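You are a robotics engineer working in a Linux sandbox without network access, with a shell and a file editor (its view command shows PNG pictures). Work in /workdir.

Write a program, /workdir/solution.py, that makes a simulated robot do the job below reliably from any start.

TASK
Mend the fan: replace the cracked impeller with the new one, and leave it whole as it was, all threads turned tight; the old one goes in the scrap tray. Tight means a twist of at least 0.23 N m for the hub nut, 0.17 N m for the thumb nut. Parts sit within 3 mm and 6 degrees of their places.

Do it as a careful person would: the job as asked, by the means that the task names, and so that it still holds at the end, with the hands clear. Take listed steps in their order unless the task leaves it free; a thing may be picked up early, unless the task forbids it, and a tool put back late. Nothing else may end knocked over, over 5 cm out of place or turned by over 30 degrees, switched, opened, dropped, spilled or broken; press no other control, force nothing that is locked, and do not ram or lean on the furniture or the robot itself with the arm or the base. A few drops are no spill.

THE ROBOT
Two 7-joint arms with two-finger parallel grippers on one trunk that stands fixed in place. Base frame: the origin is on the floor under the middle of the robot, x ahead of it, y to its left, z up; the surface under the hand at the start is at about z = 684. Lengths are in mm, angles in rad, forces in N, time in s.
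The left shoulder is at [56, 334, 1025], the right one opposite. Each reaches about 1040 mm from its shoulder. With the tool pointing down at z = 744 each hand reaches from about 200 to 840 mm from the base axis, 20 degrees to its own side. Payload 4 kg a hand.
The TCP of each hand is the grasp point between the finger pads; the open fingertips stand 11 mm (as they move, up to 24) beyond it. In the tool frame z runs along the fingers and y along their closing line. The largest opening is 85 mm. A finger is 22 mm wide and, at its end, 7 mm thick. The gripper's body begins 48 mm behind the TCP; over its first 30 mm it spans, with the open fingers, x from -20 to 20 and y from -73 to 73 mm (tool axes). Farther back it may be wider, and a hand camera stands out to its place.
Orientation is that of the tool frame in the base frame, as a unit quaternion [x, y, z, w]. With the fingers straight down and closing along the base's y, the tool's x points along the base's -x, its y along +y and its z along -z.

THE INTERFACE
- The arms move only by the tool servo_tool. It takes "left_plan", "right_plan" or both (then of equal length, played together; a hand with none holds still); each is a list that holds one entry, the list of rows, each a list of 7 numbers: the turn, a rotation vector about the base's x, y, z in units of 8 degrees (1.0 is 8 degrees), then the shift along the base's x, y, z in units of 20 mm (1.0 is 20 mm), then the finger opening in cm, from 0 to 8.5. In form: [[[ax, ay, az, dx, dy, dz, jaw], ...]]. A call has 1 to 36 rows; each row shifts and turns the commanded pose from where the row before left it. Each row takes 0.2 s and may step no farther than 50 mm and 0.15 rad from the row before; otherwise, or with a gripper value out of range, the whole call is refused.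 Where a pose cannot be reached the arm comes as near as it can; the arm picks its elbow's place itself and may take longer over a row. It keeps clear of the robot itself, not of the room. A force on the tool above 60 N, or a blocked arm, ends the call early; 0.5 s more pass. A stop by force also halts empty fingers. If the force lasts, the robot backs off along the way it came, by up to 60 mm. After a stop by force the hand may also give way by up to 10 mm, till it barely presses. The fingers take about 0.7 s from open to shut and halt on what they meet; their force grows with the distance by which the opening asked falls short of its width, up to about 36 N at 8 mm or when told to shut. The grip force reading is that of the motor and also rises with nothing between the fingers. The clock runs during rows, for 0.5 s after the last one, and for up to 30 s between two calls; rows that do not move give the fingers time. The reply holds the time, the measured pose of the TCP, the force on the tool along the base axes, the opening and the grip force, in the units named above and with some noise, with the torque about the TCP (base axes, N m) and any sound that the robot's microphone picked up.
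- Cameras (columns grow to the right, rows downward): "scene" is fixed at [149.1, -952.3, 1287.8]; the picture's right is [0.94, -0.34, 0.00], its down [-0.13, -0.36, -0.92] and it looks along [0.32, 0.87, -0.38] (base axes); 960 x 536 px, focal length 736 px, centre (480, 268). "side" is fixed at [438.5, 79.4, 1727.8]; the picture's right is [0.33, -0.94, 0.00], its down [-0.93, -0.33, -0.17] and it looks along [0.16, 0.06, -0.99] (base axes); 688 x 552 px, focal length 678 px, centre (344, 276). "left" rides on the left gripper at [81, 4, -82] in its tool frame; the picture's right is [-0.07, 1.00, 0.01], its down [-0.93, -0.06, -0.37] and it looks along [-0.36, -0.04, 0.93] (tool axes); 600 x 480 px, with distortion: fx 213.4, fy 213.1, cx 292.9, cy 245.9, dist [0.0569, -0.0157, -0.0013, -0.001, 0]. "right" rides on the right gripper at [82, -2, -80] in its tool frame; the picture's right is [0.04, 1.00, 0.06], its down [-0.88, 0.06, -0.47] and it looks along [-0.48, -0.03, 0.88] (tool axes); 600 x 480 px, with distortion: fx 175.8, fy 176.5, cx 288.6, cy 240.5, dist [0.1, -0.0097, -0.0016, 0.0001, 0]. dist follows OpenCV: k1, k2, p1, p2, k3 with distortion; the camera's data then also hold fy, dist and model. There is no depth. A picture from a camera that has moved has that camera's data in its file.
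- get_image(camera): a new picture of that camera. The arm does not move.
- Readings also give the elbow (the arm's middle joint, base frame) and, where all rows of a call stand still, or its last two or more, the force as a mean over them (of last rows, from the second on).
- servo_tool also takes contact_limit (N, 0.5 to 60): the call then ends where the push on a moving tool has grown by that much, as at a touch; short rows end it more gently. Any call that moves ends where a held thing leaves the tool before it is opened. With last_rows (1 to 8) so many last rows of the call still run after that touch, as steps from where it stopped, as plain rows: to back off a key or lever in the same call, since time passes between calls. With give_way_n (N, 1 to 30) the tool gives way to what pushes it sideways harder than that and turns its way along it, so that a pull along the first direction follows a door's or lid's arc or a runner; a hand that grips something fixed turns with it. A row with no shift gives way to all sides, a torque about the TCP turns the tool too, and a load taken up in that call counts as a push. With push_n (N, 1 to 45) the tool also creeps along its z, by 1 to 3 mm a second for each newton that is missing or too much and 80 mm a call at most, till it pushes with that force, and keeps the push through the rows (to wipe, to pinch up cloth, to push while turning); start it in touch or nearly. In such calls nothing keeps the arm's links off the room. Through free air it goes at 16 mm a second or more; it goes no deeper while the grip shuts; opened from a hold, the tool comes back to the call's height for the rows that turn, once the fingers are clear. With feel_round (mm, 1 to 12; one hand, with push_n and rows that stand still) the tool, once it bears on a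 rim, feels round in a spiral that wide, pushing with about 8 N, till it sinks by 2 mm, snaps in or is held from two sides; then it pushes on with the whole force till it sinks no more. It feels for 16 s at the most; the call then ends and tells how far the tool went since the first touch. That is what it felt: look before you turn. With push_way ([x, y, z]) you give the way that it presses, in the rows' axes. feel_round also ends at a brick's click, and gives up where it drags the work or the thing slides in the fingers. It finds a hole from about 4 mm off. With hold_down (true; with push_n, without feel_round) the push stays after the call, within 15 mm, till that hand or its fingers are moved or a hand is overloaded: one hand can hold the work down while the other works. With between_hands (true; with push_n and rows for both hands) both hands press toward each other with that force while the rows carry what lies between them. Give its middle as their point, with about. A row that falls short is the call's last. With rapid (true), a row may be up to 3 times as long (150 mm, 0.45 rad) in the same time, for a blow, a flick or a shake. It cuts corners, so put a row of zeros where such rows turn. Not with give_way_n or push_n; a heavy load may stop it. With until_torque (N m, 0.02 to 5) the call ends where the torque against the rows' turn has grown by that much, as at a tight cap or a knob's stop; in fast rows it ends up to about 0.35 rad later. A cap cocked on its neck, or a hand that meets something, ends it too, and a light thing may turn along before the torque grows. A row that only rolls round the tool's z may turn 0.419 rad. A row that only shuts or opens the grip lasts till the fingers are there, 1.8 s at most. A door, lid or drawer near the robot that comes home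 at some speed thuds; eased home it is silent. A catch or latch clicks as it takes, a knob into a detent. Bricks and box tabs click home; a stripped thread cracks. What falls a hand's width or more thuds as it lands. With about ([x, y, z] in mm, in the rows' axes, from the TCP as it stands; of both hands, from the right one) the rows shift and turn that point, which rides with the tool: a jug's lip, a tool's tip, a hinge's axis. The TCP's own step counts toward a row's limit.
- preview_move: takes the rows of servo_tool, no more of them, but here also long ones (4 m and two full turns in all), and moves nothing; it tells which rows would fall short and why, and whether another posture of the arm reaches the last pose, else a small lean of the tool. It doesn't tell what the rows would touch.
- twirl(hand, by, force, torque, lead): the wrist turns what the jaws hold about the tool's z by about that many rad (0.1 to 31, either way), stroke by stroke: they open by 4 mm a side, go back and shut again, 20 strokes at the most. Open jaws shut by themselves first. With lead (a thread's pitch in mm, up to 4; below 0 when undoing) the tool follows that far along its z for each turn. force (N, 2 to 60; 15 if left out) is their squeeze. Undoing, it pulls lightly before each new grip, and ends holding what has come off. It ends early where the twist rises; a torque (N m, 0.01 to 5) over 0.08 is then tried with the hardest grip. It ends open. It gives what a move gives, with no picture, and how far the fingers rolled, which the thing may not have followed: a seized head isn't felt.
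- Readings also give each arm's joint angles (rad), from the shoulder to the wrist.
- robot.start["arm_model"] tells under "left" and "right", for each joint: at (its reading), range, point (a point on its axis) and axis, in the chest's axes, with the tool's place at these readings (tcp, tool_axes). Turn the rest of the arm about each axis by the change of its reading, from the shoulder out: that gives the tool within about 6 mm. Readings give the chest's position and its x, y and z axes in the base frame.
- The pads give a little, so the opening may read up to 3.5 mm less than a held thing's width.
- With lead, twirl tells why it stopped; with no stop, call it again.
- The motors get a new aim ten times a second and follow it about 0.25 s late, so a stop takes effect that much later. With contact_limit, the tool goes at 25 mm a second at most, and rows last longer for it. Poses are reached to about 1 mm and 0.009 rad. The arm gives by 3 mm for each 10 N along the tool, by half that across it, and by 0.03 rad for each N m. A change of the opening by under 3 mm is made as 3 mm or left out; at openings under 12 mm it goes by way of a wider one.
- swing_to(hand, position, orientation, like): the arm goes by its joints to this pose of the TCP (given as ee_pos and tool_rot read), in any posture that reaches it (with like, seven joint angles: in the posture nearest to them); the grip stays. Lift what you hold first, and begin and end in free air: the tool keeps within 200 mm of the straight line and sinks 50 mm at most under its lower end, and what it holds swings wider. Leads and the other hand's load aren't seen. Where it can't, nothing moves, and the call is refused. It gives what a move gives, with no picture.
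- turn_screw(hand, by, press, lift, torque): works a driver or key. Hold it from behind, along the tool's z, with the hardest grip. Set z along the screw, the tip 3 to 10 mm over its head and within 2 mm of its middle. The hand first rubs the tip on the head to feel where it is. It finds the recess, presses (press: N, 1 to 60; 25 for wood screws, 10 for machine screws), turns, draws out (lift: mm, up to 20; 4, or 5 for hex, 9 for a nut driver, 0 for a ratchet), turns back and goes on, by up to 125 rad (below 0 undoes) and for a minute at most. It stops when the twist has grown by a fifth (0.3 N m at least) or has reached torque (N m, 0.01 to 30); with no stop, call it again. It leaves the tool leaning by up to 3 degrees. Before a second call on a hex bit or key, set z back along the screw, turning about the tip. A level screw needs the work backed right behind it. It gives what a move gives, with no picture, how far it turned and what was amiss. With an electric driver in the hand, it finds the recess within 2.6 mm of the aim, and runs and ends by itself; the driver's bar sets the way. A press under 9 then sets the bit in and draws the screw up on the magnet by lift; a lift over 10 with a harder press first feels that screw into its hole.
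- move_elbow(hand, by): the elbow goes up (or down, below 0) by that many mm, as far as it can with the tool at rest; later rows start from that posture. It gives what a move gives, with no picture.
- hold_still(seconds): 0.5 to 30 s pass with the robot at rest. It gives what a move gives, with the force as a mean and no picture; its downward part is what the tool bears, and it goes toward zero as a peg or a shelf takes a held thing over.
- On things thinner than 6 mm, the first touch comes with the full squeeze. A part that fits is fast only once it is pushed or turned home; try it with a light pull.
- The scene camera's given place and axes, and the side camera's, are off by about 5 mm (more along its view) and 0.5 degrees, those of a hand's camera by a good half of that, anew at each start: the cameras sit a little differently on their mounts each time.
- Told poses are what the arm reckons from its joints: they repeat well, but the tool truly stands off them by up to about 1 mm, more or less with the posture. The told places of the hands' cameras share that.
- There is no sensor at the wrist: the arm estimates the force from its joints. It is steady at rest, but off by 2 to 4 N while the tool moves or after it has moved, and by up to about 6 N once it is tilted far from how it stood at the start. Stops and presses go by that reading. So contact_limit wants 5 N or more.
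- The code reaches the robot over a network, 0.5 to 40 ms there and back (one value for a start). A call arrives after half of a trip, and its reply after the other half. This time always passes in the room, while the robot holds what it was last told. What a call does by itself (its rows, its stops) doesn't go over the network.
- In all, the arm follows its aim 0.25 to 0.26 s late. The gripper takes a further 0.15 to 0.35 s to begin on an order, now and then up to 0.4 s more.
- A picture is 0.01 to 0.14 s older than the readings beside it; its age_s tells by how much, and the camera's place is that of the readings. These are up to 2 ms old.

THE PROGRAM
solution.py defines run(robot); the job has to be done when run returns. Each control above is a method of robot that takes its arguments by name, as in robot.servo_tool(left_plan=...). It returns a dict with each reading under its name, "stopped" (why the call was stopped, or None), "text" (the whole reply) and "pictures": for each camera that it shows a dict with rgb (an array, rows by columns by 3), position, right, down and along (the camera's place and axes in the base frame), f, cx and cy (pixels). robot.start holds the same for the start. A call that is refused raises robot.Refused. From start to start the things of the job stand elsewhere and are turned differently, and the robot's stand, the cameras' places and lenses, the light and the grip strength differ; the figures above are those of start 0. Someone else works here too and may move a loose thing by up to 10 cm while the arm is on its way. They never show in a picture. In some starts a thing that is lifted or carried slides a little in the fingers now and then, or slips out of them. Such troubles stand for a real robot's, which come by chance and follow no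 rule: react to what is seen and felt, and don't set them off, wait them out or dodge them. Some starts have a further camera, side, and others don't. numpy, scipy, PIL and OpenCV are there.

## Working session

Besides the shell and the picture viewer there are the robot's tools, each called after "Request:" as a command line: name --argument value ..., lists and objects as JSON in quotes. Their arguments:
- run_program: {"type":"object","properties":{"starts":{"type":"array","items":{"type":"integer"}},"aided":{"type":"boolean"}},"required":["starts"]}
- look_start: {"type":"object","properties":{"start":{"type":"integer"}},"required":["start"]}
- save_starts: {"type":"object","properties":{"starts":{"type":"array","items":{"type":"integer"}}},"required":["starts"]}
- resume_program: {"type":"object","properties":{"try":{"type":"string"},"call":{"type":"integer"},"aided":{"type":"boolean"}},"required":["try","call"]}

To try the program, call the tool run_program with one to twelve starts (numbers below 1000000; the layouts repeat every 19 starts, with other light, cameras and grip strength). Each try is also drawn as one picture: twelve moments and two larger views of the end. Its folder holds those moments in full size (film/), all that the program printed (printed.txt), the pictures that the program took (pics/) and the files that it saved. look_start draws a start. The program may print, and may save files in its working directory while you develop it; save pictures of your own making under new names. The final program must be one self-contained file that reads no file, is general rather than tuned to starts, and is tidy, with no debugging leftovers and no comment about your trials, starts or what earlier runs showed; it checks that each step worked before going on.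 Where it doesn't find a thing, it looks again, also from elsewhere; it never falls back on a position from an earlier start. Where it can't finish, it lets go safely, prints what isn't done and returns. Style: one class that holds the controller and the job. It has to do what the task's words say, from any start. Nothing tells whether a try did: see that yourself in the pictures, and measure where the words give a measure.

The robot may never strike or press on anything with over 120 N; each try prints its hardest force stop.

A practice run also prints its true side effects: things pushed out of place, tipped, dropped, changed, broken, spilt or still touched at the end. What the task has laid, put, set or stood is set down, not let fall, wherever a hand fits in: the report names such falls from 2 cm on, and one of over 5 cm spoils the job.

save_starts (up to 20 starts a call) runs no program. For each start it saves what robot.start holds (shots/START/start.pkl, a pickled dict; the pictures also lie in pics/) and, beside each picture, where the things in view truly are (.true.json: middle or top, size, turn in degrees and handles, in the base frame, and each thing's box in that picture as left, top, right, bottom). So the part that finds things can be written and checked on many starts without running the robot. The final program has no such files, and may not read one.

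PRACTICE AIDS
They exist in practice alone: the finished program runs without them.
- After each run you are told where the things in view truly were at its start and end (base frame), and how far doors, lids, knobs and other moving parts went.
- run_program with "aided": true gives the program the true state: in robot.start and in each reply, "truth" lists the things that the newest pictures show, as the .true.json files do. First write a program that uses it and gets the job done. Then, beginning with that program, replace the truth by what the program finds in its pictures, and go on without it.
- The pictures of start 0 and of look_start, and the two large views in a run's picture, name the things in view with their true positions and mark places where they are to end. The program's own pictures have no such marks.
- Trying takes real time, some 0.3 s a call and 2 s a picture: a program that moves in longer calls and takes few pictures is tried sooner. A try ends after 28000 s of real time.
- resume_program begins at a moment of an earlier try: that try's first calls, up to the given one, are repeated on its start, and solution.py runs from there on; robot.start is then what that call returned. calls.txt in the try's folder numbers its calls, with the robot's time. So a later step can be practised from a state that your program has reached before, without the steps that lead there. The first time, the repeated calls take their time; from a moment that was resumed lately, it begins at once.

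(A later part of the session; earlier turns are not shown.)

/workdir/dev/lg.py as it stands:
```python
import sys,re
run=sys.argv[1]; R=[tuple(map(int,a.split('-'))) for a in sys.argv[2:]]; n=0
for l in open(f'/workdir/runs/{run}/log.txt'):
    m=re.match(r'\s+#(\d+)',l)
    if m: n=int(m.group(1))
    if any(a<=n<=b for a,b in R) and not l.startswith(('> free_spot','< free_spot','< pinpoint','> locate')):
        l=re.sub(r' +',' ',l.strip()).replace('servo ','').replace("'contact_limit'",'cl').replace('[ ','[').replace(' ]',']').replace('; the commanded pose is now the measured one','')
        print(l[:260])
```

```bash
cd /workdir && cat src/4_job.py; cat build.py; cat dev/x_all.py; cat dev/tail.py
```

```text
    # ---- handling ----

    def grip_height(self, part, foot):
        """The height of the TCP that holds a part whose foot is at this height."""
        return foot + part.grip[1] * self.tall + fingertip(part.grip[0] * self.wide)

    def is_gripped(self, part):
        width = self.read("width")
        return width > self.arm.jaw + 1 and abs(width - part.grip[0] * self.wide) < 3

    def open_for(self, part):
        """Asks for an opening that just clears a part; the guard leaves a thumb nut little room."""
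        tight = part.where == "fan" and part.colour == "brass"
        self.arm.jaw = part.grip[0] * self.wide + (6.5 if tight else 11)

    def straddle(self, part, yaw):
        """Brings the open fingers down on both sides of a part's boss."""
        pos = at_height(part.pos, self.grip_height(part, part.pos[2]))
        hover = pos + up((part.height - part.grip[1]) * self.tall + 5)
        self.open_for(part)
        self.travel(hover, yaw)
        self.settle(hover, yaw, 0.5)
        require(not self.touch(pos[2]), f"the fingers landed on top of the {part.name}")

    def take_hold(self, part):
        """Shuts the fingers on a part and notes how it sits between them."""
        self.set_jaw(0.0)
        require(self.is_gripped(part), f"the fingers missed the {part.name}")
        tcp, yaw = self.read("ee_pos"), self.tool_yaw()
        part.offset = np.array([(part.pos - tcp) @ heading(yaw), 0.0, part.pos[2] - tcp[2]])
        part.turn = part.yaw - yaw
        self.held = part

    def lever(self, yaw):
        """The way from the TCP to the foot of the held part, at this yaw of the tool."""
        return Rotation.from_euler("z", yaw).apply(self.held.offset)

    def foot(self):
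        return self.read("ee_pos") + self.lever(self.tool_yaw())

    def stroke(self, turn, lead, **options):
        """Turns the held part while pulling or pushing it lightly; tells how far it rose."""
        start = self.read("ee_pos")[2]
        self.move(at_height(self.arm.aim, start + lead), self.arm.yaw + turn, **options)
        return self.read("ee_pos")[2] - start

    def wring(self, lead):
        """Works an impeller along a tight shaft by twisting it to and fro."""
        self.adopt_pose()
        for turn in (0.8, -1.6, 0.8):
            self.stroke(turn, lead)

    def lift(self):
        """Draws the held part straight up, off the table or clear of its pins."""
        part = self.held
        on_pins = apart(self.foot(), self.fan) < 80 * self.wide
        top = self.table + (part.perch * self.tall + 5 if on_pins else 12)
        if part.thread:
            # Jaws that are driven shut would shoot a slipping nut away.
            self.arm.jaw = self.read("width") - 3.2
        for _ in range(8):
            stuck = self.move(at_height(self.arm.aim, max(top, self.foot()[2]) - part.offset[2]),
                              step=3.0, contact_limit=12)
            if not (stuck and on_pins and self.is_gripped(part)):
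                break
            self.adopt_pose()
            if "impeller" in part.name:
                self.wring(6.0)
        require(self.is_gripped(part) and self.foot()[2] > top - 3,
                f"the {part.name} did not come up")
        part.where = "hand"

    def grasp(self, part):
        self.straddle(part, self.clear_yaw(part.pos))
        self.take_hold(part)

    def pick(self, part):
        if part.where == "table":
            self.locate(part)
        self.grasp(part)
        self.lift()

    def let_go(self, where):
        """Opens the fingers from the held part, which stands by now, and rises clear of it."""
        part = self.held
        part.pos, part.yaw, part.where = self.foot(), self.tool_yaw() + part.turn, where
        self.held = None
        self.open_for(part)
        self.move(at_height(self.arm.aim, self.read("ee_pos")[2]), rest=3)
        self.move(self.arm.aim + up(20), step=10.0)

    def set_down(self, spot, where="table"):
        """Stands the held part on a spot, by touch."""
        part = self.held
        self.carry(spot, self.clear_yaw(spot))
        touched = self.touch(spot[2] - part.offset[2] - 7) and self.is_gripped(part)
        require(touched and self.foot()[2] < spot[2] + 10, f"the {part.name} found no footing")
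        self.let_go(where)
        part.pos[2] = spot[2]

    def fetch(self, part, arm):
        """Gets a part into an arm's grip; if need be the other arm first sets it within reach."""
        if part.where == "table" and self.leeway(arm, part.pos) >= 0:
            self.use(arm)
            self.pick(part)
            if self.arm is not arm:
                self.set_down(self.free_spot(part, self.arms))
        else:
            self.use(self.worker if part.where == "fan" else self.arm_for(part.pos))
            spot = None if self.arm is arm else self.checked_spot(part, self.arms)
            self.pick(part)
            if self.arm is not arm:
                self.set_down(spot)
        if not self.held:
            self.use(arm)
            self.pick(part)
        require(self.arm is arm, f"the {part.name} is out of the {arm.name} arm's reach")

    def jiggle(self, pos, reach):
        """Rubs the held part lightly round a position, so that its holes can find their pins."""
        angles = np.linspace(0, 6 * np.pi, 31)
        loops = heading(angles) * reach * np.sqrt(abs(np.sin(angles / 6)))[:, None]
        self.follow(at_height(pos, self.read("ee_pos")[2] - 1.2) + loops,
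                    0.012 * reach * np.sin(angles * 2 / 3))

    def insert(self, yaw, rest):
        """Lowers the held part onto its pins till its foot is at the height of rest."""
        part = self.held
        hover = at_height(part.home, self.table + part.perch * self.tall + 5) - self.lever(yaw)
        slop = min(3.0, (self.table + part.perch * self.tall - rest) / 2)
        self.carry(part.home, yaw)
        if not self.touch(hover[2]):
            self.settle(hover, yaw)
        for reach in (1.3, 1.7, 2.1, 2.5, 2.5, None):
            self.touch(rest - part.offset[2] - 6)
            require(self.is_gripped(part), f"the {part.name} left the fingers")
            if self.foot()[2] < rest + slop:
                return
            require(reach, f"the {part.name} did not go onto its seat")
            self.move(yaw=yaw)
            self.jiggle(hover, reach)
            self.adopt_pose()
            if part is self.new and self.foot()[2] < rest + 8:
                self.wring(-5.0)

    # ---- threads ----

    def wind_back(self, nut, twist):
        """Opens the fingers from a nut on its thread and turns the wrist for the next stroke."""
        rise = np.clip(nut.wound / (2 * np.pi) * PITCH, 0, (nut.thread - nut.seat) * self.tall)
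        nut.pos = nut.home + up(rise)
        axis = at_height(nut.pos, self.grip_height(nut, nut.pos[2]))
        self.held = None
        self.open_for(nut)
        self.move(axis, rest=1)
        self.settle(axis, self.easy_yaw(axis) + twist, 0.9)

    def reach_for(self, nut):
        """Straddles a nut on its thread with the fingers across the line of the studs."""
        near = self.easy_yaw(nut.home) - 1.1
        self.straddle(nut, near + wrap(self.fan_yaw - near, np.pi))

    def unscrew(self, nut):
        """Turns a nut, stroke by stroke, till it follows a light pull."""
        self.reach_for(nut)
        for _ in range(18):
            self.wind_back(nut, -HALF_STROKE)
            self.take_hold(nut)
            rise = self.stroke(2 * HALF_STROKE, 4.0 if nut.wound > 0 else 1.0)
            nut.wound += 2 * HALF_STROKE
            if rise > 2.6:
                return
        raise RuntimeError(f"the {nut.name} does not come off")

    def start_thread(self, nut):
        """Sets a nut on its pin and turns it till it withstands a light pull."""
        self.fetch(nut, self.worker)
        yaw = self.easy_yaw(nut.home) + HALF_STROKE
        self.insert(yaw, self.table + nut.thread * self.tall)
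        self.set_jaw(0.0)
        for _ in range(3):
            self.stroke(-2 * HALF_STROKE, -3.0, until_torque=0.4)
            if self.stroke(0.0, 4.0, rest=1) < 2.0:
                nut.where = "fan"
                nut.wound -= 2 * HALF_STROKE
                return
            self.move(yaw=yaw)
            self.touch(self.arm.aim[2] - 10)
        raise RuntimeError(f"the thread of the {nut.name} does not take")

    def screw_on(self, nut):
        """Runs a nut down with a light grip, tightens it and feels whether it is on its seat."""
        if nut.where == "fan":
            self.reach_for(nut)
        else:
            self.start_thread(nut)
        while nut.wound > HALF_STROKE:
            nut.wound -= HALF_STROKE
            self.wind_back(nut, HALF_STROKE)
            self.set_jaw(nut.grip[0] * self.wide - 2.5)
            self.stroke(-2 * HALF_STROKE, -PITCH, until_torque=0.3)
            nut.wound -= HALF_STROKE
        self.wind_back(nut, 0.0)
        for _ in range(10):
            self.reply = self.robot.twirl(hand=self.arm.name, by=6.0, force=20, torque=nut.torque,
                                          lead=PITCH)
            self.adopt_pose()
            tight = "rose to the torque" in (self.reply["stopped"] or "")
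            self.wind_back(nut, 0.0)
            if tight:
                break
        require(tight, f"the {nut.name} does not get tight")
        top = nut.home + up(nut.height * self.tall)
        if self.feel_height(top, 9) > top[2] + 2:
            self.unscrew(nut)
            self.lift()
            raise RuntimeError(f"the {nut.name} jammed short of its seat")

    # ---- the job ----

    def pull_loose(self, disc):
        """Pulls the disc out of its catches; a stretched arm has to lean its hand to do so."""
        width = disc.grip[0] * self.wide
        for pitch, elbow, twist in PULLING_POSTURES:
            yaw = self.easy_yaw(disc.pos)
            tip = disc.pos + up(disc.grip[1] * self.tall + 5 * np.sin(pitch))
            self.arm.jaw = width + 11
            self.travel(tip + up(fingertip(width) + 20), yaw)
            self.pitch_to(pitch)
            self.shift_elbow(elbow)
            yaw += twist * np.sign((self.read("elbow") - tip) @ heading(yaw + np.pi / 2))
            pos = tip - pointing_down(yaw, pitch) @ [-10 * np.sin(pitch), 0.0, fingertip(width)]
            self.settle(pos + up(22), yaw, 0.5)
            require(not self.touch(pos[2]), "the fingers landed on top of the knob")
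            self.take_hold(disc)
            self.move(self.arm.aim + up(28 if pitch else 18), step=2.0, contact_limit=50)
            loose = self.foot()[2] > disc.pos[2] + 10 and self.is_gripped(disc)
            if loose and not pitch:
                return
            if loose:
                self.touch(pos[2] - 2, 5)
            self.let_go("fan")
            self.shift_elbow(-elbow)
            self.pitch_to(0.0)
            disc.pos = self.fan + up(disc.seat * self.tall)
            if loose:
                return self.grasp(disc)
        raise RuntimeError("the front disc does not come loose")

    def take_off(self, part):
        """Takes a part off the fan and stands it on the table."""
        if part.where == "fan":
            self.use(self.worker)
            spot = self.checked_spot(part, [self.worker])
            if part is self.disc:
                self.pull_loose(part)
            elif part is self.guard:
                self.grasp(part)
            else:
                self.unscrew(part)
            self.lift()
            self.set_down(spot)

    def scrap(self, part):
        """Stands a part in the middle of the scrap tray and looks that the tray is round it."""
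        self.use(self.arm_for(self.tray.pos))
        self.locate(self.tray)
        self.fetch(part, self.arm_for(self.tray.pos))
        require(self.leeway(self.arm, self.tray.pos) > -8, "the tray is out of reach")
        self.set_down(self.tray.pos + up(self.tray.floor * self.tall))
        view = self.look_at(part.pos, 200, 70)
        ring = self.outline([(part.radius + 7, 10, 1)], part.pos, self.wide)[0]
        part.pos[2] = self.table
        require(np.mean(self.sample(view, self.colour_map(view, "red"), ring)[0] > 0.2) > 0.8,
                f"the {part.name} is not in the tray")

    def put_on(self, part):
        """Sets a part on its seat in the fan, turned as the fan is."""
        self.take_off(part)
        self.fetch(part, self.worker)
        easy = self.easy_yaw(part.home)
        period = 2 * np.pi / (part.marks[0] if part is self.new else 1)
        self.insert(easy + wrap(self.fan_yaw - part.turn - easy, period),
                    part.home[2] + (4 if part is self.disc else 0))
        if part is self.new and self.foot()[2] > part.home[2] + 1:
            self.wring(-5.0)
        self.let_go("fan")
        if part is self.disc:
            self.press_home(part)

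    def press_home(self, disc):
        """Presses on the disc's knob till it snaps in and is as low as it was found."""
        knob = disc.home + up(disc.height * self.tall)
        self.feel_height(knob, 12)
        for force in (28, 50):
            self.touch(knob[2] + fingertip(0.0) - 26, force)
            self.move(self.above(self.arm.aim, knob[2] + fingertip(0.0) + 12), step=10.0)
            if "snap" in self.last_sound:
                break
        require("snap" in self.last_sound and self.feel_height(knob, 12) < knob[2] + 1.5,
                "the front disc does not go home")

    def recover(self):
        """Leaves the hand empty and clear after a step that went wrong, and finds what fell."""
        part = self.held
        self.move(self.read("ee_pos"))
        if part and part.where == "hand" and self.is_gripped(part):
            self.lift()
            self.set_down(self.free_spot(part, [self.arm]))
            return
        if part and part.where == "hand":
            part.pos, part.where, part.fallen = at_height(self.foot(), self.table), "table", True
        self.held = None
        self.set_jaw(min(float(self.read("width")) + 6.5, 85.0))
        self.move(self.above(self.arm.aim, self.arm.aim[2] + 25), step=10.0)
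        self.pitch_to(0.0)
        for part in self.parts:
            if part.fallen:
                self.locate(part)
                part.fallen = False

    def run(self):
        steps = [("find the fan and its parts", self.take_stock, ()),
                 ("take the front disc off", self.take_off, (self.disc,)),
                 ("find the thumb nuts", self.measure_studs, ())]
        steps += [(f"take the {part.name} off", self.take_off, (part,))
                  for part in (*self.thumb_nuts, self.guard, self.hub_nut)]
        steps += [("put the cracked impeller in the tray", self.scrap, (self.old,))]
        steps += [(f"fit the {part.name}", self.screw_on if part.thread else self.put_on, (part,))
                  for part in (self.new, self.hub_nut, self.guard, *self.thumb_nuts, self.disc)]
        steps += [("draw the hands back", self.withdraw, ())]
        self.work_through(steps)

    def work_through(self, steps):
        failures = 0
        while steps:
            try:
                if failures:
                    self.recover()
                if failures < 4:
                    steps[0][1](*steps[0][2])
                    steps, failures = steps[1:], 0
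                    continue
            except (RuntimeError, self.robot.Refused) as trouble:
                print(f"Trouble when trying to {steps[0][0]}: {trouble}")
                failures += 1
                if failures < 6:
                    continue
            print("Not done:", "; ".join(name for name, _, _ in steps))
            return
        print("The fan is mended.")


def run(robot):
    FanRepair(robot).run()
import sys,glob
src=''.join(open(f).read() for f in sorted(glob.glob('/workdir/src/*.py')))
if len(sys.argv)>1:
    src+=open('/workdir/dev/tail.py').read()+'\n'+open(sys.argv[1]).read()
if len(sys.argv)>2:
    import base64,zlib
    src+='\n_STATE=%r\n_N0=%d\n'%(base64.b64encode(zlib.compress(open(sys.argv[2],'rb').read())),int(sys.argv[2].split('_')[-1][:-4]))
open('/workdir/solution.py','w').write(src)
compile(src,'solution.py','exec')
def run(robot):
    _dev(robot, lambda J: J.run())


# ======== development only ========
import pickle as _pk, re as _re, time as _time, traceback as _tb, base64 as _b64, zlib as _zl
np.set_printoptions(suppress=True, precision=1, linewidth=220)
_LOG = open("log.txt", "w")
def _log(*a):
    print(*a, file=_LOG, flush=True)
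class _Robot:
    def __init__(s, r, n0=0):
        s.r = r; s.start = r.start; s.Refused = r.Refused; s.n = n0; s.job = None; s.truth = []
    def __getattr__(s, name):
        def call(**k):
            try:
                o = getattr(s.r, name)(**k)
            finally:
                s.n += 1
            J = s.job; h = J.arm.name
            if name == "get_image":
                s.truth = [t for t in o.get("truth") or [] if "centre" in t]
                return o
            extra = [l for l in o["text"].split("\n") if not l.startswith(("left_", "right_", "chest", "time_s", "left joints allow", "right joints allow", "stops so far"))]
            extra = _re.sub(r"stopped in row \d+ \(\w+ hand\): the force on the tool changed[^|]*", "TOUCH", "|".join(extra))
            R = Rotation.from_quat(o[h + "_tool_rot"]).as_matrix()
            opt = {a: b for a, b in k.items() if not a.endswith("_plan") and a not in ("hand", "like", "orientation")}
            _log("      #%d %.0fs" % (s.n, o["time_s"]), h[0], name[:5], np.array(o[h + "_ee_pos"]), "yaw %.1f" % np.degrees(np.arctan2(-R[0, 1], R[1, 1])), "F", np.array(o[h + "_ft_force"]), "Mz", o[h + "_moment"][2], "w", o[h + "_width"], o[h + "_gripper_force"], "j7", o[h + "_joint angles"][6], opt or "", extra)
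            if "heard" in o["text"]: _log("  HEARD", {a: b for a, b in o.items() if not a.startswith(("left", "right", "chest", "text", "truth", "pictures"))}, o["text"].partition("heard:")[2][:80].split("\n")[0])
            now = {}
            for t in o.get("truth") or []:
                if "centre" in t: now.setdefault(t["name"], []).append(t)
            if J.held is not None:
                ts = [t for n in now for t in now[n] if J.held.name in n]
                if ts and J.arm.pitch == 0:
                    old = J.reply; J.reply = o; f = J.foot(); J.reply = old
                    t = min(ts, key=lambda t: apart(t["centre"], f))
                    _log("          HELD", J.held.name, [*t["centre"][:2], t["foot_top_z"][0]] - f, "tilt", t["tilt"])
            return o
        return call
def _short(v):
    if isinstance(v, Record): return getattr(v, "name", "view")
    if isinstance(v, (list, tuple)): return "[" + ",".join(_short(x) for x in v) + "]"
    if isinstance(v, (float, np.floating)): return "%.3f" % v
    return str(v)
def _wrap(name):
    f = getattr(FanRepair, name)
    def g(s, *a, **k):
        _log(">", name, _short(a), k or "", "#%d" % s.robot.n)
        if name in _SAVE:
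            _pk.dump({x: y for x, y in s.__dict__.items() if x not in ("robot", "reply", "places")}, open("state_%03d.pkl" % s.robot.n, "wb"))
        try:
            r = f(s, *a, **k)
        except Exception as e:
            _log("!!", name, repr(e)); raise
        if r is not None: _log("<", name, _short(r))
        for p in a:
            if isinstance(p, Record) and hasattr(p, "where") and name in _CMP and p.pos is not None:
                ts = [t for t in s.robot.truth if p.name in t["name"]]
                if ts:
                    t = min(ts, key=lambda t: apart(t["centre"], p.pos))
                    _log("  CMP", p.name, p.pos, "err", p.pos - [*t["centre"][:2], t["foot_top_z"][0]], "yaw %.1f" % np.degrees(p.yaw), t["yaw"], "tilt", t["tilt"])
        return r
    setattr(FanRepair, name, g)
_SAVE = ("take_off", "put_on", "screw_on", "scrap", "measure_studs", "press_home")
_CMP = ("pinpoint",)
for _n in "find_fan feel_height take_stock free_spot locate take_off put_on pull_loose pinpoint pick set_down insert unscrew start_thread screw_on measure_studs recover scrap press_home checked_spot jiggle wring stand_up turn_over".split():
    if hasattr(FanRepair, _n): _wrap(_n)
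_VIEWS = open("views.pkl", "wb")
_look = FanRepair.look
def _look2(s):
    v = _look(s)
    d = dict(hand=v.arm.name, png=cv2.imencode(".png", np.ascontiguousarray(v.lens["rgb"]))[1].tobytes(), lens={a: b for a, b in v.lens.items() if a != "rgb"}, jaw=v.jaw, tcp=v.tcp, tool=v.tool, trim=v.arm.trim.copy(), truth=s.robot.truth, table=s.table, wide=s.wide, tall=s.tall, held=s.held and s.held.name)
    _pk.dump((s.robot.n, d), _VIEWS); _VIEWS.flush()
    _log("      #%d PIC" % s.robot.n)
    return v
FanRepair.look = _look2
_vote = FanRepair.vote
def _vote2(s, views, colour, rings, centre, half, cell):
    r = _vote(s, views, colour, rings, centre, half, cell)
    if cell != 5.0: _log("  vote", colour, r[0], "%.2f" % r[1])
    return r
FanRepair.vote = _vote2
def _dev(robot, body, n0=0, state=None):
    r = _Robot(robot, n0); J = FanRepair(r); r.job = J
    if state:
        J.__dict__.update(_pk.loads(_zl.decompress(_b64.b64decode(state))))
        J.places = grid([520.0, 0.0, J.table], 600, CELL)[50:-50]
    try:
        body(J)
    except Exception:
        _log(_tb.format_exc()); print(_tb.format_exc()[-600:])
    _log("END table", J.table, "wide", J.wide, "tall", J.tall, "fan", J.fan, "trim", [a.trim.round(2).tolist() for a in J.arms])
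```

Request:
run_program --starts '[47,42,26,29,38,49,54,61,63,66,70,74]' --aided true

```text
start 47: the program ran to its end; ended at 1249 s after 602 calls; force stops 0; side effects: none; picture: runs/021_start47/film.png
truly, at the start (base frame, mm): new impeller middle [565.0, -402.0, 799.0], turned 141.0 degrees; finger guard middle [671.0, -136.0, 881.0], turned -95.0 degrees; thumb nut middle [665.0, -207.0, 871.0], turned -95.0 degrees; front disc middle [671.0, -136.0, 888.0], turned -95.0 degrees; cracked impeller middle [672.0, -136.0, 848.0], turned -95.0 degrees; scrap tray top [671.0, 78.0, 789.0], turned -117.0 degrees; scrap tray middle [671.0, 78.0, 801.0], turned -117.0 degrees
truly, at the end (base frame, mm): new impeller middle [671.0, -137.0, 848.0], turned 162.0 degrees; finger guard middle [670.0, -135.0, 881.0], turned -95.0 degrees; thumb nut middle [678.0, -65.0, 871.0], turned -66.0 degrees; thumb nut middle [665.0, -207.0, 871.0], turned 20.0 degrees; front disc middle [671.0, -136.0, 888.0], turned -95.0 degrees; cracked impeller middle [672.0, 80.0, 803.0], turned -65.0 degrees; scrap tray top [671.0, 78.0, 789.0], turned -117.0 degrees
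The fan is mended.

start 42: the program ran to its end; ended at 259 s after 163 calls; force stops 0; side effects: the hand isn't clear of fan nut; picture: runs/021_start42/film.png
truly, at the start (base frame, mm): new impeller middle [436.0, 120.0, 818.0], turned -145.0 degrees; finger guard middle [639.0, 3.0, 900.0], turned -84.0 degrees; hub nut middle [639.0, 3.0, 891.0], turned -84.0 degrees; thumb nut middle [631.0, 74.0, 891.0], turned -84.0 degrees; thumb nut middle [646.0, -68.0, 891.0], turned -84.0 degrees; front disc middle [639.0, 3.0, 908.0], turned -84.0 degrees; cracked impeller middle [640.0, 3.0, 867.0], turned -84.0 degrees; scrap tray top [684.0, -240.0, 808.0], turned -89.0 degrees; scrap tray middle [684.0, -240.0, 820.0], turned -89.0 degrees
truly, at the end (base frame, mm): new impeller middle [436.0, 120.0, 818.0], turned -145.0 degrees; finger guard middle [639.0, 3.0, 900.0], turned -84.0 degrees; hub nut middle [639.0, 3.0, 891.0], turned -84.0 degrees; thumb nut middle [631.0, 74.0, 891.0], turned -84.0 degrees; thumb nut middle [646.0, -68.0, 891.0], turned -84.0 degrees; front disc middle [444.0, -41.0, 850.0], turned -99.0 degrees; cracked impeller middle [640.0, 3.0, 867.0], turned -84.0 degrees; scrap tray top [684.0, -240.0, 808.0], turned -89.0 degrees; scrap tray middle [684.0, -240.0, 820.0], turned -89.0 degrees; leaflet middle [911.0, 35.0, 953.0], turned -89.0 degrees
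Trouble when trying to take the thumb nut off: a pose is out of the left arm's reach
Trouble when trying to take the thumb nut off: a pose is out of the left arm's reach
Trouble when trying to take the thumb nut off: a pose is out of the left arm's reach
Trouble when trying to take the thumb nut off: a pose is out of the left arm's reach
Not done: take the thumb nut off; take the thumb nut off; take the guard off; take the hub nut off; put the cracked impeller in the tray; fit the new impeller; fit the hub nut; fit the guard; fit the thumb nut; fit the thumb nut; fit the front disc; draw the hands back

start 26: the program ran to its end; ended at 1324 s after 653 calls; force stops 1, the hardest at 60 N; side effects: none; picture: runs/021_start26/film.png
truly, at the start (base frame, mm): new impeller middle [708.0, 284.0, 716.0], turned 82.0 degrees; finger guard middle [560.0, -67.0, 790.0], turned -92.0 degrees; hub nut middle [560.0, -67.0, 782.0], turned -92.0 degrees; thumb nut middle [562.0, -3.0, 782.0], turned -92.0 degrees; thumb nut middle [558.0, -130.0, 782.0], turned -92.0 degrees; front disc middle [560.0, -67.0, 797.0], turned -92.0 degrees; cracked impeller middle [561.0, -67.0, 761.0], turned -92.0 degrees; scrap tray top [586.0, -438.0, 708.0], turned -85.0 degrees
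truly, at the end (base frame, mm): new impeller middle [560.0, -66.0, 761.0], turned 62.0 degrees; finger guard middle [559.0, -66.0, 790.0], turned -92.0 degrees; hub nut middle [560.0, -67.0, 782.0], turned 80.0 degrees; thumb nut middle [562.0, -3.0, 782.0], turned 30.0 degrees; thumb nut middle [558.0, -130.0, 782.0], turned 88.0 degrees; front disc middle [560.0, -67.0, 797.0], turned -92.0 degrees; cracked impeller middle [589.0, -440.0, 720.0], turned -131.0 degrees; scrap tray top [586.0, -438.0, 708.0], turned -85.0 degrees; scrap tray middle [586.0, -438.0, 718.0], turned -85.0 degrees
Trouble when trying to fit the thumb nut: the fingers missed the thumb nut
Trouble when trying to fit the thumb nut: the right arm was stopped: stopped in row 1 (right hand): the force on the tool passed its limit at 60 N (the readings are from after the stop); the commanded pose is now the measured one
The fan is mended.

start 29: the program ran to its end; ended at 1273 s after 606 calls; force stops 0; side effects: none; picture: runs/021_start29/film.png
truly, at the start (base frame, mm): new impeller middle [526.0, -432.0, 665.0], turned -93.0 degrees; finger guard middle [520.0, -95.0, 726.0], turned -92.0 degrees; thumb nut middle [523.0, -33.0, 719.0], turned -92.0 degrees; thumb nut middle [518.0, -158.0, 719.0], turned -92.0 degrees; front disc middle [520.0, -95.0, 732.0], turned -92.0 degrees; cracked impeller middle [521.0, -95.0, 702.0], turned -92.0 degrees; scrap tray top [399.0, 276.0, 657.0], turned -12.0 degrees; leaflet middle [795.0, -96.0, 769.0], turned -106.0 degrees; scrap tray middle [399.0, 276.0, 666.0], turned -12.0 degrees
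truly, at the end (base frame, mm): new impeller middle [521.0, -95.0, 702.0], turned -41.0 degrees; finger guard middle [520.0, -94.0, 726.0], turned -92.0 degrees; thumb nut middle [518.0, -158.0, 719.0], turned -144.0 degrees; front disc middle [520.0, -95.0, 732.0], turned -92.0 degrees; cracked impeller middle [402.0, 277.0, 668.0], turned -61.0 degrees; scrap tray top [399.0, 276.0, 657.0], turned -12.0 degrees; scrap tray middle [399.0, 276.0, 666.0], turned -12.0 degrees
The fan is mended.

start 38: the program ran to its end; ended at 1190 s after 571 calls; force stops 0; side effects: none; picture: runs/021_start38/film.png
truly, at the start (base frame, mm): new impeller middle [509.0, 305.0, 695.0], turned 135.0 degrees; finger guard middle [647.0, 120.0, 760.0], turned -87.0 degrees; hub nut middle [647.0, 120.0, 752.0], turned -87.0 degrees; thumb nut middle [643.0, 183.0, 753.0], turned -87.0 degrees; thumb nut middle [650.0, 56.0, 753.0], turned -87.0 degrees; front disc middle [647.0, 120.0, 766.0], turned -87.0 degrees; cracked impeller middle [648.0, 120.0, 734.0], turned -87.0 degrees; scrap tray top [656.0, -84.0, 687.0], turned -53.0 degrees; scrap tray middle [656.0, -84.0, 697.0], turned -53.0 degrees
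truly, at the end (base frame, mm): new impeller middle [646.0, 119.0, 734.0], turned 124.0 degrees; finger guard middle [646.0, 121.0, 760.0], turned -87.0 degrees; hub nut middle [647.0, 120.0, 752.0], turned 10.0 degrees; thumb nut middle [650.0, 56.0, 753.0], turned 22.0 degrees; front disc middle [647.0, 120.0, 766.0], turned -87.0 degrees; cracked impeller middle [656.0, -85.0, 699.0], turned -112.0 degrees; scrap tray top [656.0, -84.0, 687.0], turned -53.0 degrees
The fan is mended.

start 49: the program ran to its end; ended at 1102 s after 554 calls; force stops 0; side effects: none; picture: runs/021_start49/film.png
truly, at the start (base frame, mm): new impeller middle [456.0, -267.0, 818.0], turned -45.0 degrees; finger guard middle [572.0, 52.0, 896.0], turned -93.0 degrees; hub nut middle [572.0, 52.0, 887.0], turned -93.0 degrees; thumb nut middle [576.0, 121.0, 887.0], turned -93.0 degrees; thumb nut middle [567.0, -17.0, 887.0], turned -93.0 degrees; front disc middle [572.0, 52.0, 903.0], turned -93.0 degrees; cracked impeller middle [573.0, 52.0, 865.0], turned -93.0 degrees; scrap tray top [664.0, 237.0, 808.0], turned -16.0 degrees; scrap tray middle [664.0, 237.0, 820.0], turned -16.0 degrees
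truly, at the end (base frame, mm): new impeller middle [572.0, 53.0, 865.0], turned -45.0 degrees; finger guard middle [571.0, 53.0, 896.0], turned -94.0 degrees; thumb nut middle [576.0, 121.0, 887.0], turned -100.0 degrees; thumb nut middle [567.0, -17.0, 887.0], turned -77.0 degrees; front disc middle [572.0, 52.0, 903.0], turned -93.0 degrees; cracked impeller middle [665.0, 236.0, 822.0], turned -72.0 degrees; scrap tray top [665.0, 237.0, 808.0], turned -16.0 degrees
Trouble when trying to put the cracked impeller in the tray: row 2 steps farther than a row can; nothing moved
Trouble when trying to put the cracked impeller in the tray: row 2 steps farther than a row can; nothing moved
The fan is mended.

start 54: the program ran to its end; ended at 579 s after 300 calls; force stops 0; side effects: the hand isn't clear of fan cracked; picture: runs/021_start54/film.png
truly, at the start (base frame, mm): new impeller middle [577.0, 214.0, 702.0], turned 94.0 degrees; finger guard middle [614.0, 36.0, 766.0], turned -91.0 degrees; hub nut middle [614.0, 36.0, 759.0], turned -91.0 degrees; thumb nut middle [615.0, 99.0, 759.0], turned -91.0 degrees; thumb nut middle [614.0, -27.0, 759.0], turned -91.0 degrees; front disc middle [614.0, 36.0, 772.0], turned -91.0 degrees; cracked impeller middle [615.0, 36.0, 740.0], turned -91.0 degrees; scrap tray top [455.0, -137.0, 694.0], turned -73.0 degrees; scrap tray middle [455.0, -137.0, 703.0], turned -73.0 degrees; leaflet middle [836.0, -82.0, 803.0], turned -90.0 degrees
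truly, at the end (base frame, mm): new impeller middle [577.0, 214.0, 702.0], turned 94.0 degrees; finger guard middle [456.0, 307.0, 708.0], turned -66.0 degrees; hub nut middle [617.0, 290.0, 697.0], turned 144.0 degrees; thumb nut middle [665.0, 213.0, 697.0], turned 135.0 degrees; thumb nut middle [493.0, 195.0, 697.0], turned 147.0 degrees; front disc middle [436.0, 52.0, 727.0], turned -110.0 degrees; cracked impeller middle [615.0, 36.0, 741.0], turned -91.0 degrees; scrap tray top [455.0, -137.0, 694.0], turned -73.0 degrees; leaflet middle [836.0, -82.0, 803.0], turned -90.0 degrees; scrap tray middle [455.0, -137.0, 703.0], turned -73.0 degrees
Trouble when trying to put the cracked impeller in the tray: row 2 steps farther than a row can; nothing moved
Trouble when trying to put the cracked impeller in the tray: row 2 steps farther than a row can; nothing moved
Trouble when trying to put the cracked impeller in the tray: row 2 steps farther than a row can; nothing moved
Trouble when trying to put the cracked impeller in the tray: row 2 steps farther than a row can; nothing moved
Not done: put the cracked impeller in the tray; fit the new impeller; fit the hub nut; fit the guard; fit the thumb nut; fit the thumb nut; fit the front disc; draw the hands back

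start 61: the program ran to its end; ended at 369 s after 187 calls; force stops 0; side effects: the hand isn't clear of fan nut; picture: runs/021_start61/film.png
truly, at the start (base frame, mm): new impeller middle [436.0, 120.0, 818.0], turned -145.0 degrees; finger guard middle [639.0, 3.0, 900.0], turned -84.0 degrees; hub nut middle [639.0, 3.0, 891.0], turned -84.0 degrees; thumb nut middle [631.0, 74.0, 891.0], turned -84.0 degrees; thumb nut middle [646.0, -68.0, 891.0], turned -84.0 degrees; front disc middle [639.0, 3.0, 908.0], turned -84.0 degrees; cracked impeller middle [640.0, 3.0, 867.0], turned -84.0 degrees; scrap tray top [684.0, -239.0, 808.0], turned -89.0 degrees; scrap tray middle [684.0, -239.0, 820.0], turned -89.0 degrees
truly, at the end (base frame, mm): new impeller middle [436.0, 120.0, 818.0], turned -145.0 degrees; finger guard middle [639.0, 3.0, 900.0], turned -84.0 degrees; hub nut middle [639.0, 3.0, 891.0], turned -84.0 degrees; thumb nut middle [631.0, 74.0, 891.0], turned -84.0 degrees; thumb nut middle [646.0, -68.0, 897.0], turned -56.0 degrees; front disc middle [444.0, -40.0, 850.0], turned -98.0 degrees; cracked impeller middle [640.0, 3.0, 867.0], turned -84.0 degrees; scrap tray top [684.0, -239.0, 808.0], turned -89.0 degrees; scrap tray middle [684.0, -239.0, 820.0], turned -89.0 degrees; leaflet middle [911.0, 35.0, 953.0], turned -89.0 degrees
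Trouble when trying to take the thumb nut off: a pose is out of the left arm's reach
Trouble when trying to take the thumb nut off: a pose is out of the left arm's reach
Trouble when trying to take the thumb nut off: a pose is out of the left arm's reach
Trouble when trying to take the thumb nut off: a pose is out of the left arm's reach
Not done: take the thumb nut off; take the thumb nut off; take the guard off; take the hub nut off; put the cracked impeller in the tray; fit the new impeller; fit the hub nut; fit the guard; fit the thumb nut; fit the thumb nut; fit the front disc; draw the hands back

start 63: the program ran to its end; ended at 609 s after 302 calls; force stops 0; side effects: the hand isn't clear of fan cracked; picture: runs/021_start63/film.png
truly, at the start (base frame, mm): new impeller middle [628.0, 253.0, 711.0], turned -160.0 degrees; finger guard middle [630.0, -54.0, 774.0], turned -95.0 degrees; hub nut middle [630.0, -54.0, 767.0], turned -95.0 degrees; thumb nut middle [635.0, 10.0, 767.0], turned -95.0 degrees; thumb nut middle [624.0, -117.0, 767.0], turned -95.0 degrees; front disc middle [630.0, -54.0, 780.0], turned -95.0 degrees; cracked impeller middle [631.0, -54.0, 749.0], turned -95.0 degrees; scrap tray top [657.0, -339.0, 703.0], turned -102.0 degrees; scrap tray middle [657.0, -339.0, 712.0], turned -102.0 degrees
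truly, at the end (base frame, mm): new impeller middle [628.0, 253.0, 711.0], turned -160.0 degrees; finger guard middle [465.0, -236.0, 717.0], turned -107.0 degrees; hub nut middle [502.0, 95.0, 707.0], turned 84.0 degrees; thumb nut middle [561.0, 128.0, 706.0], turned 76.0 degrees; thumb nut middle [585.0, -225.0, 706.0], turned 48.0 degrees; front disc middle [453.0, -52.0, 736.0], turned -74.0 degrees; cracked impeller middle [630.0, -53.0, 749.0], turned -95.0 degrees; scrap tray top [657.0, -339.0, 703.0], turned -102.0 degrees; scrap tray middle [657.0, -339.0, 712.0], turned -102.0 degrees; leaflet middle [964.0, -139.0, 825.0], turned -93.0 degrees
Trouble when trying to put the cracked impeller in the tray: row 2 steps farther than a row can; nothing moved
Trouble when trying to put the cracked impeller in the tray: row 2 steps farther than a row can; nothing moved
Trouble when trying to put the cracked impeller in the tray: row 2 steps farther than a row can; nothing moved
Trouble when trying to put the cracked impeller in the tray: row 2 steps farther than a row can; nothing moved
Not done: put the cracked impeller in the tray; fit the new impeller; fit the hub nut; fit the guard; fit the thumb nut; fit the thumb nut; fit the front disc; draw the hands back

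start 66: the program ran to its end; ended at 1297 s after 613 calls; force stops 0; side effects: none; picture: runs/021_start66/film.png
truly, at the start (base frame, mm): new impeller middle [565.0, -402.0, 799.0], turned 141.0 degrees; finger guard middle [671.0, -136.0, 881.0], turned -95.0 degrees; hub nut middle [671.0, -136.0, 871.0], turned -95.0 degrees; thumb nut middle [678.0, -65.0, 871.0], turned -95.0 degrees; thumb nut middle [665.0, -207.0, 871.0], turned -95.0 degrees; front disc middle [671.0, -136.0, 888.0], turned -95.0 degrees; cracked impeller middle [672.0, -136.0, 848.0], turned -95.0 degrees; scrap tray top [671.0, 78.0, 789.0], turned -117.0 degrees; scrap tray middle [671.0, 78.0, 801.0], turned -117.0 degrees
truly, at the end (base frame, mm): new impeller middle [671.0, -138.0, 848.0], turned 163.0 degrees; finger guard middle [670.0, -135.0, 881.0], turned -95.0 degrees; hub nut middle [671.0, -136.0, 871.0], turned 13.0 degrees; thumb nut middle [678.0, -65.0, 871.0], turned 1.0 degrees; thumb nut middle [665.0, -207.0, 871.0], turned 16.0 degrees; front disc middle [671.0, -136.0, 888.0], turned -95.0 degrees; cracked impeller middle [678.0, 80.0, 803.0], turned -66.0 degrees; scrap tray top [671.0, 78.0, 789.0], turned -117.0 degrees
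Trouble when trying to fit the front disc: the front disc did not go onto its seat
The fan is mended.

start 70: the program ran to its end; ended at 1226 s after 605 calls; force stops 0; side effects: none; picture: runs/021_start70/film.png
truly, at the start (base frame, mm): new impeller middle [523.0, -357.0, 631.0], turned -128.0 degrees; finger guard middle [601.0, -1.0, 694.0], turned -91.0 degrees; hub nut middle [601.0, -1.0, 686.0], turned -91.0 degrees; thumb nut middle [603.0, 64.0, 687.0], turned -91.0 degrees; thumb nut middle [600.0, -67.0, 687.0], turned -91.0 degrees; front disc middle [601.0, -1.0, 699.0], turned -91.0 degrees; cracked impeller middle [602.0, -1.0, 669.0], turned -91.0 degrees; scrap tray top [541.0, 364.0, 623.0], turned -52.0 degrees; scrap tray middle [541.0, 364.0, 632.0], turned -52.0 degrees
truly, at the end (base frame, mm): new impeller middle [602.0, -1.0, 669.0], turned -92.0 degrees; finger guard middle [600.0, 0.0, 694.0], turned -91.0 degrees; hub nut middle [601.0, -1.0, 686.0], turned 45.0 degrees; thumb nut middle [603.0, 64.0, 687.0], turned 34.0 degrees; thumb nut middle [600.0, -67.0, 687.0], turned 43.0 degrees; front disc middle [601.0, -1.0, 699.0], turned -91.0 degrees; cracked impeller middle [543.0, 364.0, 634.0], turned -56.0 degrees; scrap tray top [541.0, 364.0, 623.0], turned -52.0 degrees; scrap tray middle [541.0, 364.0, 632.0], turned -52.0 degrees
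Trouble when trying to fit the front disc: the front disc did not go onto its seat
The fan is mended.

start 74: the program ran to its end; ended at 1236 s after 591 calls; force stops 0; side effects: none; picture: runs/021_start74/film.png
truly, at the start (base frame, mm): new impeller middle [526.0, 390.0, 752.0], turned -120.0 degrees; finger guard middle [570.0, 93.0, 820.0], turned -84.0 degrees; thumb nut middle [563.0, 160.0, 812.0], turned -84.0 degrees; thumb nut middle [577.0, 26.0, 812.0], turned -84.0 degrees; front disc middle [570.0, 93.0, 826.0], turned -84.0 degrees; cracked impeller middle [571.0, 93.0, 793.0], turned -84.0 degrees; scrap tray top [600.0, -147.0, 744.0], turned -127.0 degrees; scrap tray middle [600.0, -147.0, 754.0], turned -127.0 degrees
truly, at the end (base frame, mm): new impeller middle [571.0, 92.0, 793.0], turned -134.0 degrees; finger guard middle [569.0, 94.0, 820.0], turned -84.0 degrees; thumb nut middle [563.0, 160.0, 812.0], turned -62.0 degrees; thumb nut middle [577.0, 26.0, 812.0], turned -33.0 degrees; front disc middle [570.0, 93.0, 826.0], turned -84.0 degrees; cracked impeller middle [603.0, -147.0, 755.0], turned -116.0 degrees; scrap tray top [600.0, -147.0, 744.0], turned -127.0 degrees
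The fan is mended.
```

```bash
cd /workdir && cat dev/around.py; python3 dev/around.py 021_start42 14 6 | cut -c1-420; echo ------; python3 dev/around.py 021_start61 14 6 | cut -c1-420
```

```text
import sys,re,subprocess
run=sys.argv[1]; b,a=int(sys.argv[2]),int(sys.argv[3]); k=int(sys.argv[4]) if len(sys.argv)>4 else 0
n=0; ns=[]
for l in open(f'/workdir/runs/{run}/log.txt'):
    m=re.match(r'\s+#(\d+)',l)
    if m: n=int(m.group(1))
    if l.startswith('!!') and n not in ns: ns.append(n)
print('=====',run,'errors at',ns,flush=True)
subprocess.run(['python3','/workdir/dev/lg.py',run,f'{ns[k]-b}-{ns[k]+a}'])
===== 021_start42 errors at [126, 136, 149, 159]
#112 PIC
vote brass [646. -67.7 882.2] 0.97
CMP thumb nut [646.5 -67.6 882.2] err [0.5 0.4 -0.8] yaw 0.0 -84.0 tilt 0
> pinpoint [thumb nut,[631.7 74.5 882.2]] #112
#113 196s l [582.1 -18.8 959.9] yaw 146.1 F [0.8 0.6 0.6] Mz -0.09 w 84.7 0.0 j7 0.044
#114 198s l [560.1 111.3 960.3] yaw 156.1 F [1.2 1.1 1.4] Mz -0.05 w 84.7 0.1 j7 0.084
#115 199s l [560.2 111.1 953.6] yaw 156.0 F [0.4 1.2 1.5] Mz -0.14 w 84.7 0.0 j7 0.084
#116 200s l [560.2 111.1 954.] yaw 156.0 F [0.4 1.1 1.4] Mz -0.15 w 84.7 0.1 j7 0.084
#117 PIC
vote brass [631.7 74.5 882.2] 0.98
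CMP thumb nut [631.7 74.5 882.2] err [0.7 0.5 -0.8] yaw 0.0 -84.0 tilt 0
> take_off [thumb nut] #117
> checked_spot [thumb nut,[left]] #117
#118 200s l [559.8 111.4 961.4] yaw 156.0 F [-0.2 1.6 0.5] Mz -0.19 w 84.7 0.1 j7 0.082
#119 202s l [535.5 212.4 967.7] yaw 165.8 F [0.1 1.7 0.3] Mz -0.15 w 84.7 0.0 j7 0.103
#120 203s l [535.8 211.8 967.2] yaw 165.7 F [0.2 1.6 0.5] Mz -0.12 w 84.7 0.0 j7 0.103
#121 PIC
< checked_spot [612. 188. 802.9]
> unscrew [thumb nut] #121
#122 205s l [623.2 -52.5 959.9] yaw 96.2 F [-0.4 1.1 0.1] Mz -0.22 w 29.3 0.1 j7 0.855
#123 210s l [643.5 -66.4 926.] yaw 95.9 F [0.3 1.2 -0.3] Mz -0.08 w 29.3 0.0 j7 0.885
#124 211s l [643.7 -66.4 926.5] yaw 95.9 F [0.3 1.2 -0.2] Mz -0.08 w 29.3 0.1 j7 0.885
#125 212s l [645.1 -67. 926.6] yaw 95.9 F [0.5 1.2 0.] Mz -0.12 w 29.3 0.1 j7 0.883
#126 213s l [644.7 -66.3 926.] yaw 95.9 F [0. 0.7 0.1] Mz -0.07 w 29.3 0.0 j7 0.888 left hand out of reach, approached as far as the arm can: row 2 (row 2: joint 4 at its end (1 is at the shoulder); short by 3.0 mm and 0.0 rad)
!! unscrew RuntimeError("a pose is out of the left arm's reach")
!! take_off RuntimeError("a pose is out of the left arm's reach")
> recover [] #126
#127 214s l [644.4 -65.6 925.] yaw 95.9 F [0. 0.6 -0.2] Mz 0.04 w 29.3 0.1 j7 0.887
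#128 215s l [644.4 -65.6 925.] yaw 95.9 F [0. 0.6 -0.2] Mz 0.04 w 35.7 0.0 j7 0.887
#129 216s l [644.4 -65.6 925.] yaw 95.9 F [-0.1 0.5 -0.1] Mz 0.03 w 35.1 0.0 j7 0.887
#130 217s l [643.3 -65.5 925.3] yaw 95.8 F [0.3 0.4 0.2] Mz -0.05 w 35.1 0.1 j7 0.885
> take_off [thumb nut] #130
> checked_spot [thumb nut,[left]] #130
#131 218s l [624.1 -53. 960.6] yaw 96.0 F [-0.2 0.6 -1.8] Mz -0.29 w 35.1 0.1 j7 1.066
#132 221s l [534.5 212.4 968.6] yaw 165.7 F [-0.5 0.7 1.3] Mz -0.03 w 35.1 0.3 j7 0.86
------
===== 021_start61 errors at [153, 163, 173, 183]
#139 273s l [646. -67.3 915.2] yaw -59.0 F [6. -6.7 -2.9] Mz 0.01 w 23.5 93.6 j7 -2.698
HELD thumb nut [0. -0.8 -0.1] tilt 0
#140 274s l [645.4 -66.9 915.1] yaw -59.3 F [-0.1 -2. -1.2] Mz 0.04 w 30.0 0.1 j7 -2.686
#141 281s l [645.2 -67.3 915.1] yaw -8.6 F [-0.5 -2.5 -1.2] Mz 0.09 w 30.0 0.1 j7 2.7
#142 282s l [645.3 -67.4 915.2] yaw -8.9 F [-0.8 -2.7 -0.7] Mz 0.07 w 30.5 0.1 j7 2.704
#143 283s l [645.3 -67.8 915.4] yaw -8.9 F [-0.8 -2.8 -0.5] Mz 0.05 w 23.5 94.5 j7 2.705
#144 290s l [645.8 -67.1 916.8] yaw -59.3 F [2.1 -4.2 -3.4] Mz -0.18 w 23.5 93.2 j7 -2.707
HELD thumb nut [-0.1 -0.4 -0.2] tilt 0
#145 291s l [645.3 -68. 915.5] yaw -59.3 F [-0.2 -1.7 -0.9] Mz -0.17 w 30.0 0.0 j7 -2.712
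#146 297s l [645.7 -67.7 916.4] yaw -8.8 F [-0.7 -2. 0.1] Mz -0.04 w 29.7 0.1 j7 2.697
#147 298s l [645.7 -67.6 916.1] yaw -8.9 F [-0.9 -1.8 0.2] Mz -0.01 w 23.2 93.6 j7 2.697
#148 305s l [646.1 -67.4 917.] yaw -59.1 F [5.9 -7.3 -6.9] Mz -0.07 w 23.2 93.6 j7 -2.716
HELD thumb nut [-0.2 -0.4 0.3] tilt 0
#149 306s l [645.7 -67.7 916.8] yaw -59.6 F [-0.7 -2.5 -1.4] Mz -0.12 w 30.0 0.1 j7 -2.712
#150 313s l [645.7 -67.5 916.7] yaw -8.9 F [-2.7 -3.1 -0.5] Mz 0.11 w 30.0 0.1 j7 2.684
#151 314s l [645.7 -67.6 916.7] yaw -8.9 F [-2.4 -3.4 -0.7] Mz 0.1 w 23.5 93.6 j7 2.684
#152 320s l [646. -67.8 920.8] yaw -59.3 F [-0.5 -0.5 -1.4] Mz -0.14 w 23.5 94.1 j7 -2.71
HELD thumb nut [-0.1 -1. 0.2] tilt 0
#153 322s l [645.3 -67.3 925.7] yaw -59.3 F [-1.7 -2.7 -1.3] Mz -0.12 w 23.5 24.2 j7 -2.71 {cl: 12} left hand out of reach, approached as far as the arm can: row 3 (row 3: joint 4 at its end (1 is at the shoulder); short by 4.0 mm and 0.0 rad)
HELD thumb nut [0.6 -0.5 0.3] tilt 1
!! take_off RuntimeError("a pose is out of the left arm's reach")
> recover [] #153
#154 323s l [644.5 -66.8 925.4] yaw -59.3 F [-0.2 -1.8 -1.8] Mz -0.18 w 23.5 24.6 j7 -2.7
HELD thumb nut [0.4 -1. 0.6] tilt 1
#155 324s l [643.8 -66.4 925.3] yaw -59.3 F [0.3 -1.8 -1.6] Mz -0.21 w 30.0 0.1 j7 -2.693
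#156 326s l [643.1 -65.6 924.6] yaw -59.3 F [-2.2 -2.4 -1.3] Mz -0.15 w 29.7 0.1 j7 -2.704
#157 327s l [642.6 -66.1 924.6] yaw -59.3 F [-1.9 -1. -0.6] Mz -0.1 w 30.0 0.0 j7 -2.693
> take_off [thumb nut] #157
> checked_spot [thumb nut,[left]] #157
#158 328s l [624.5 -53.4 960.5] yaw -59.3 F [-0.5 -2.2 -1.2] Mz -0.1 w 30.0 0.0 j7 -2.545
#159 332s l [536.7 201.6 973.5] yaw 165.1 F [-0.5 -3.1 -1.4] Mz 0.01 w 30.0 0.1 j7 0.733
```

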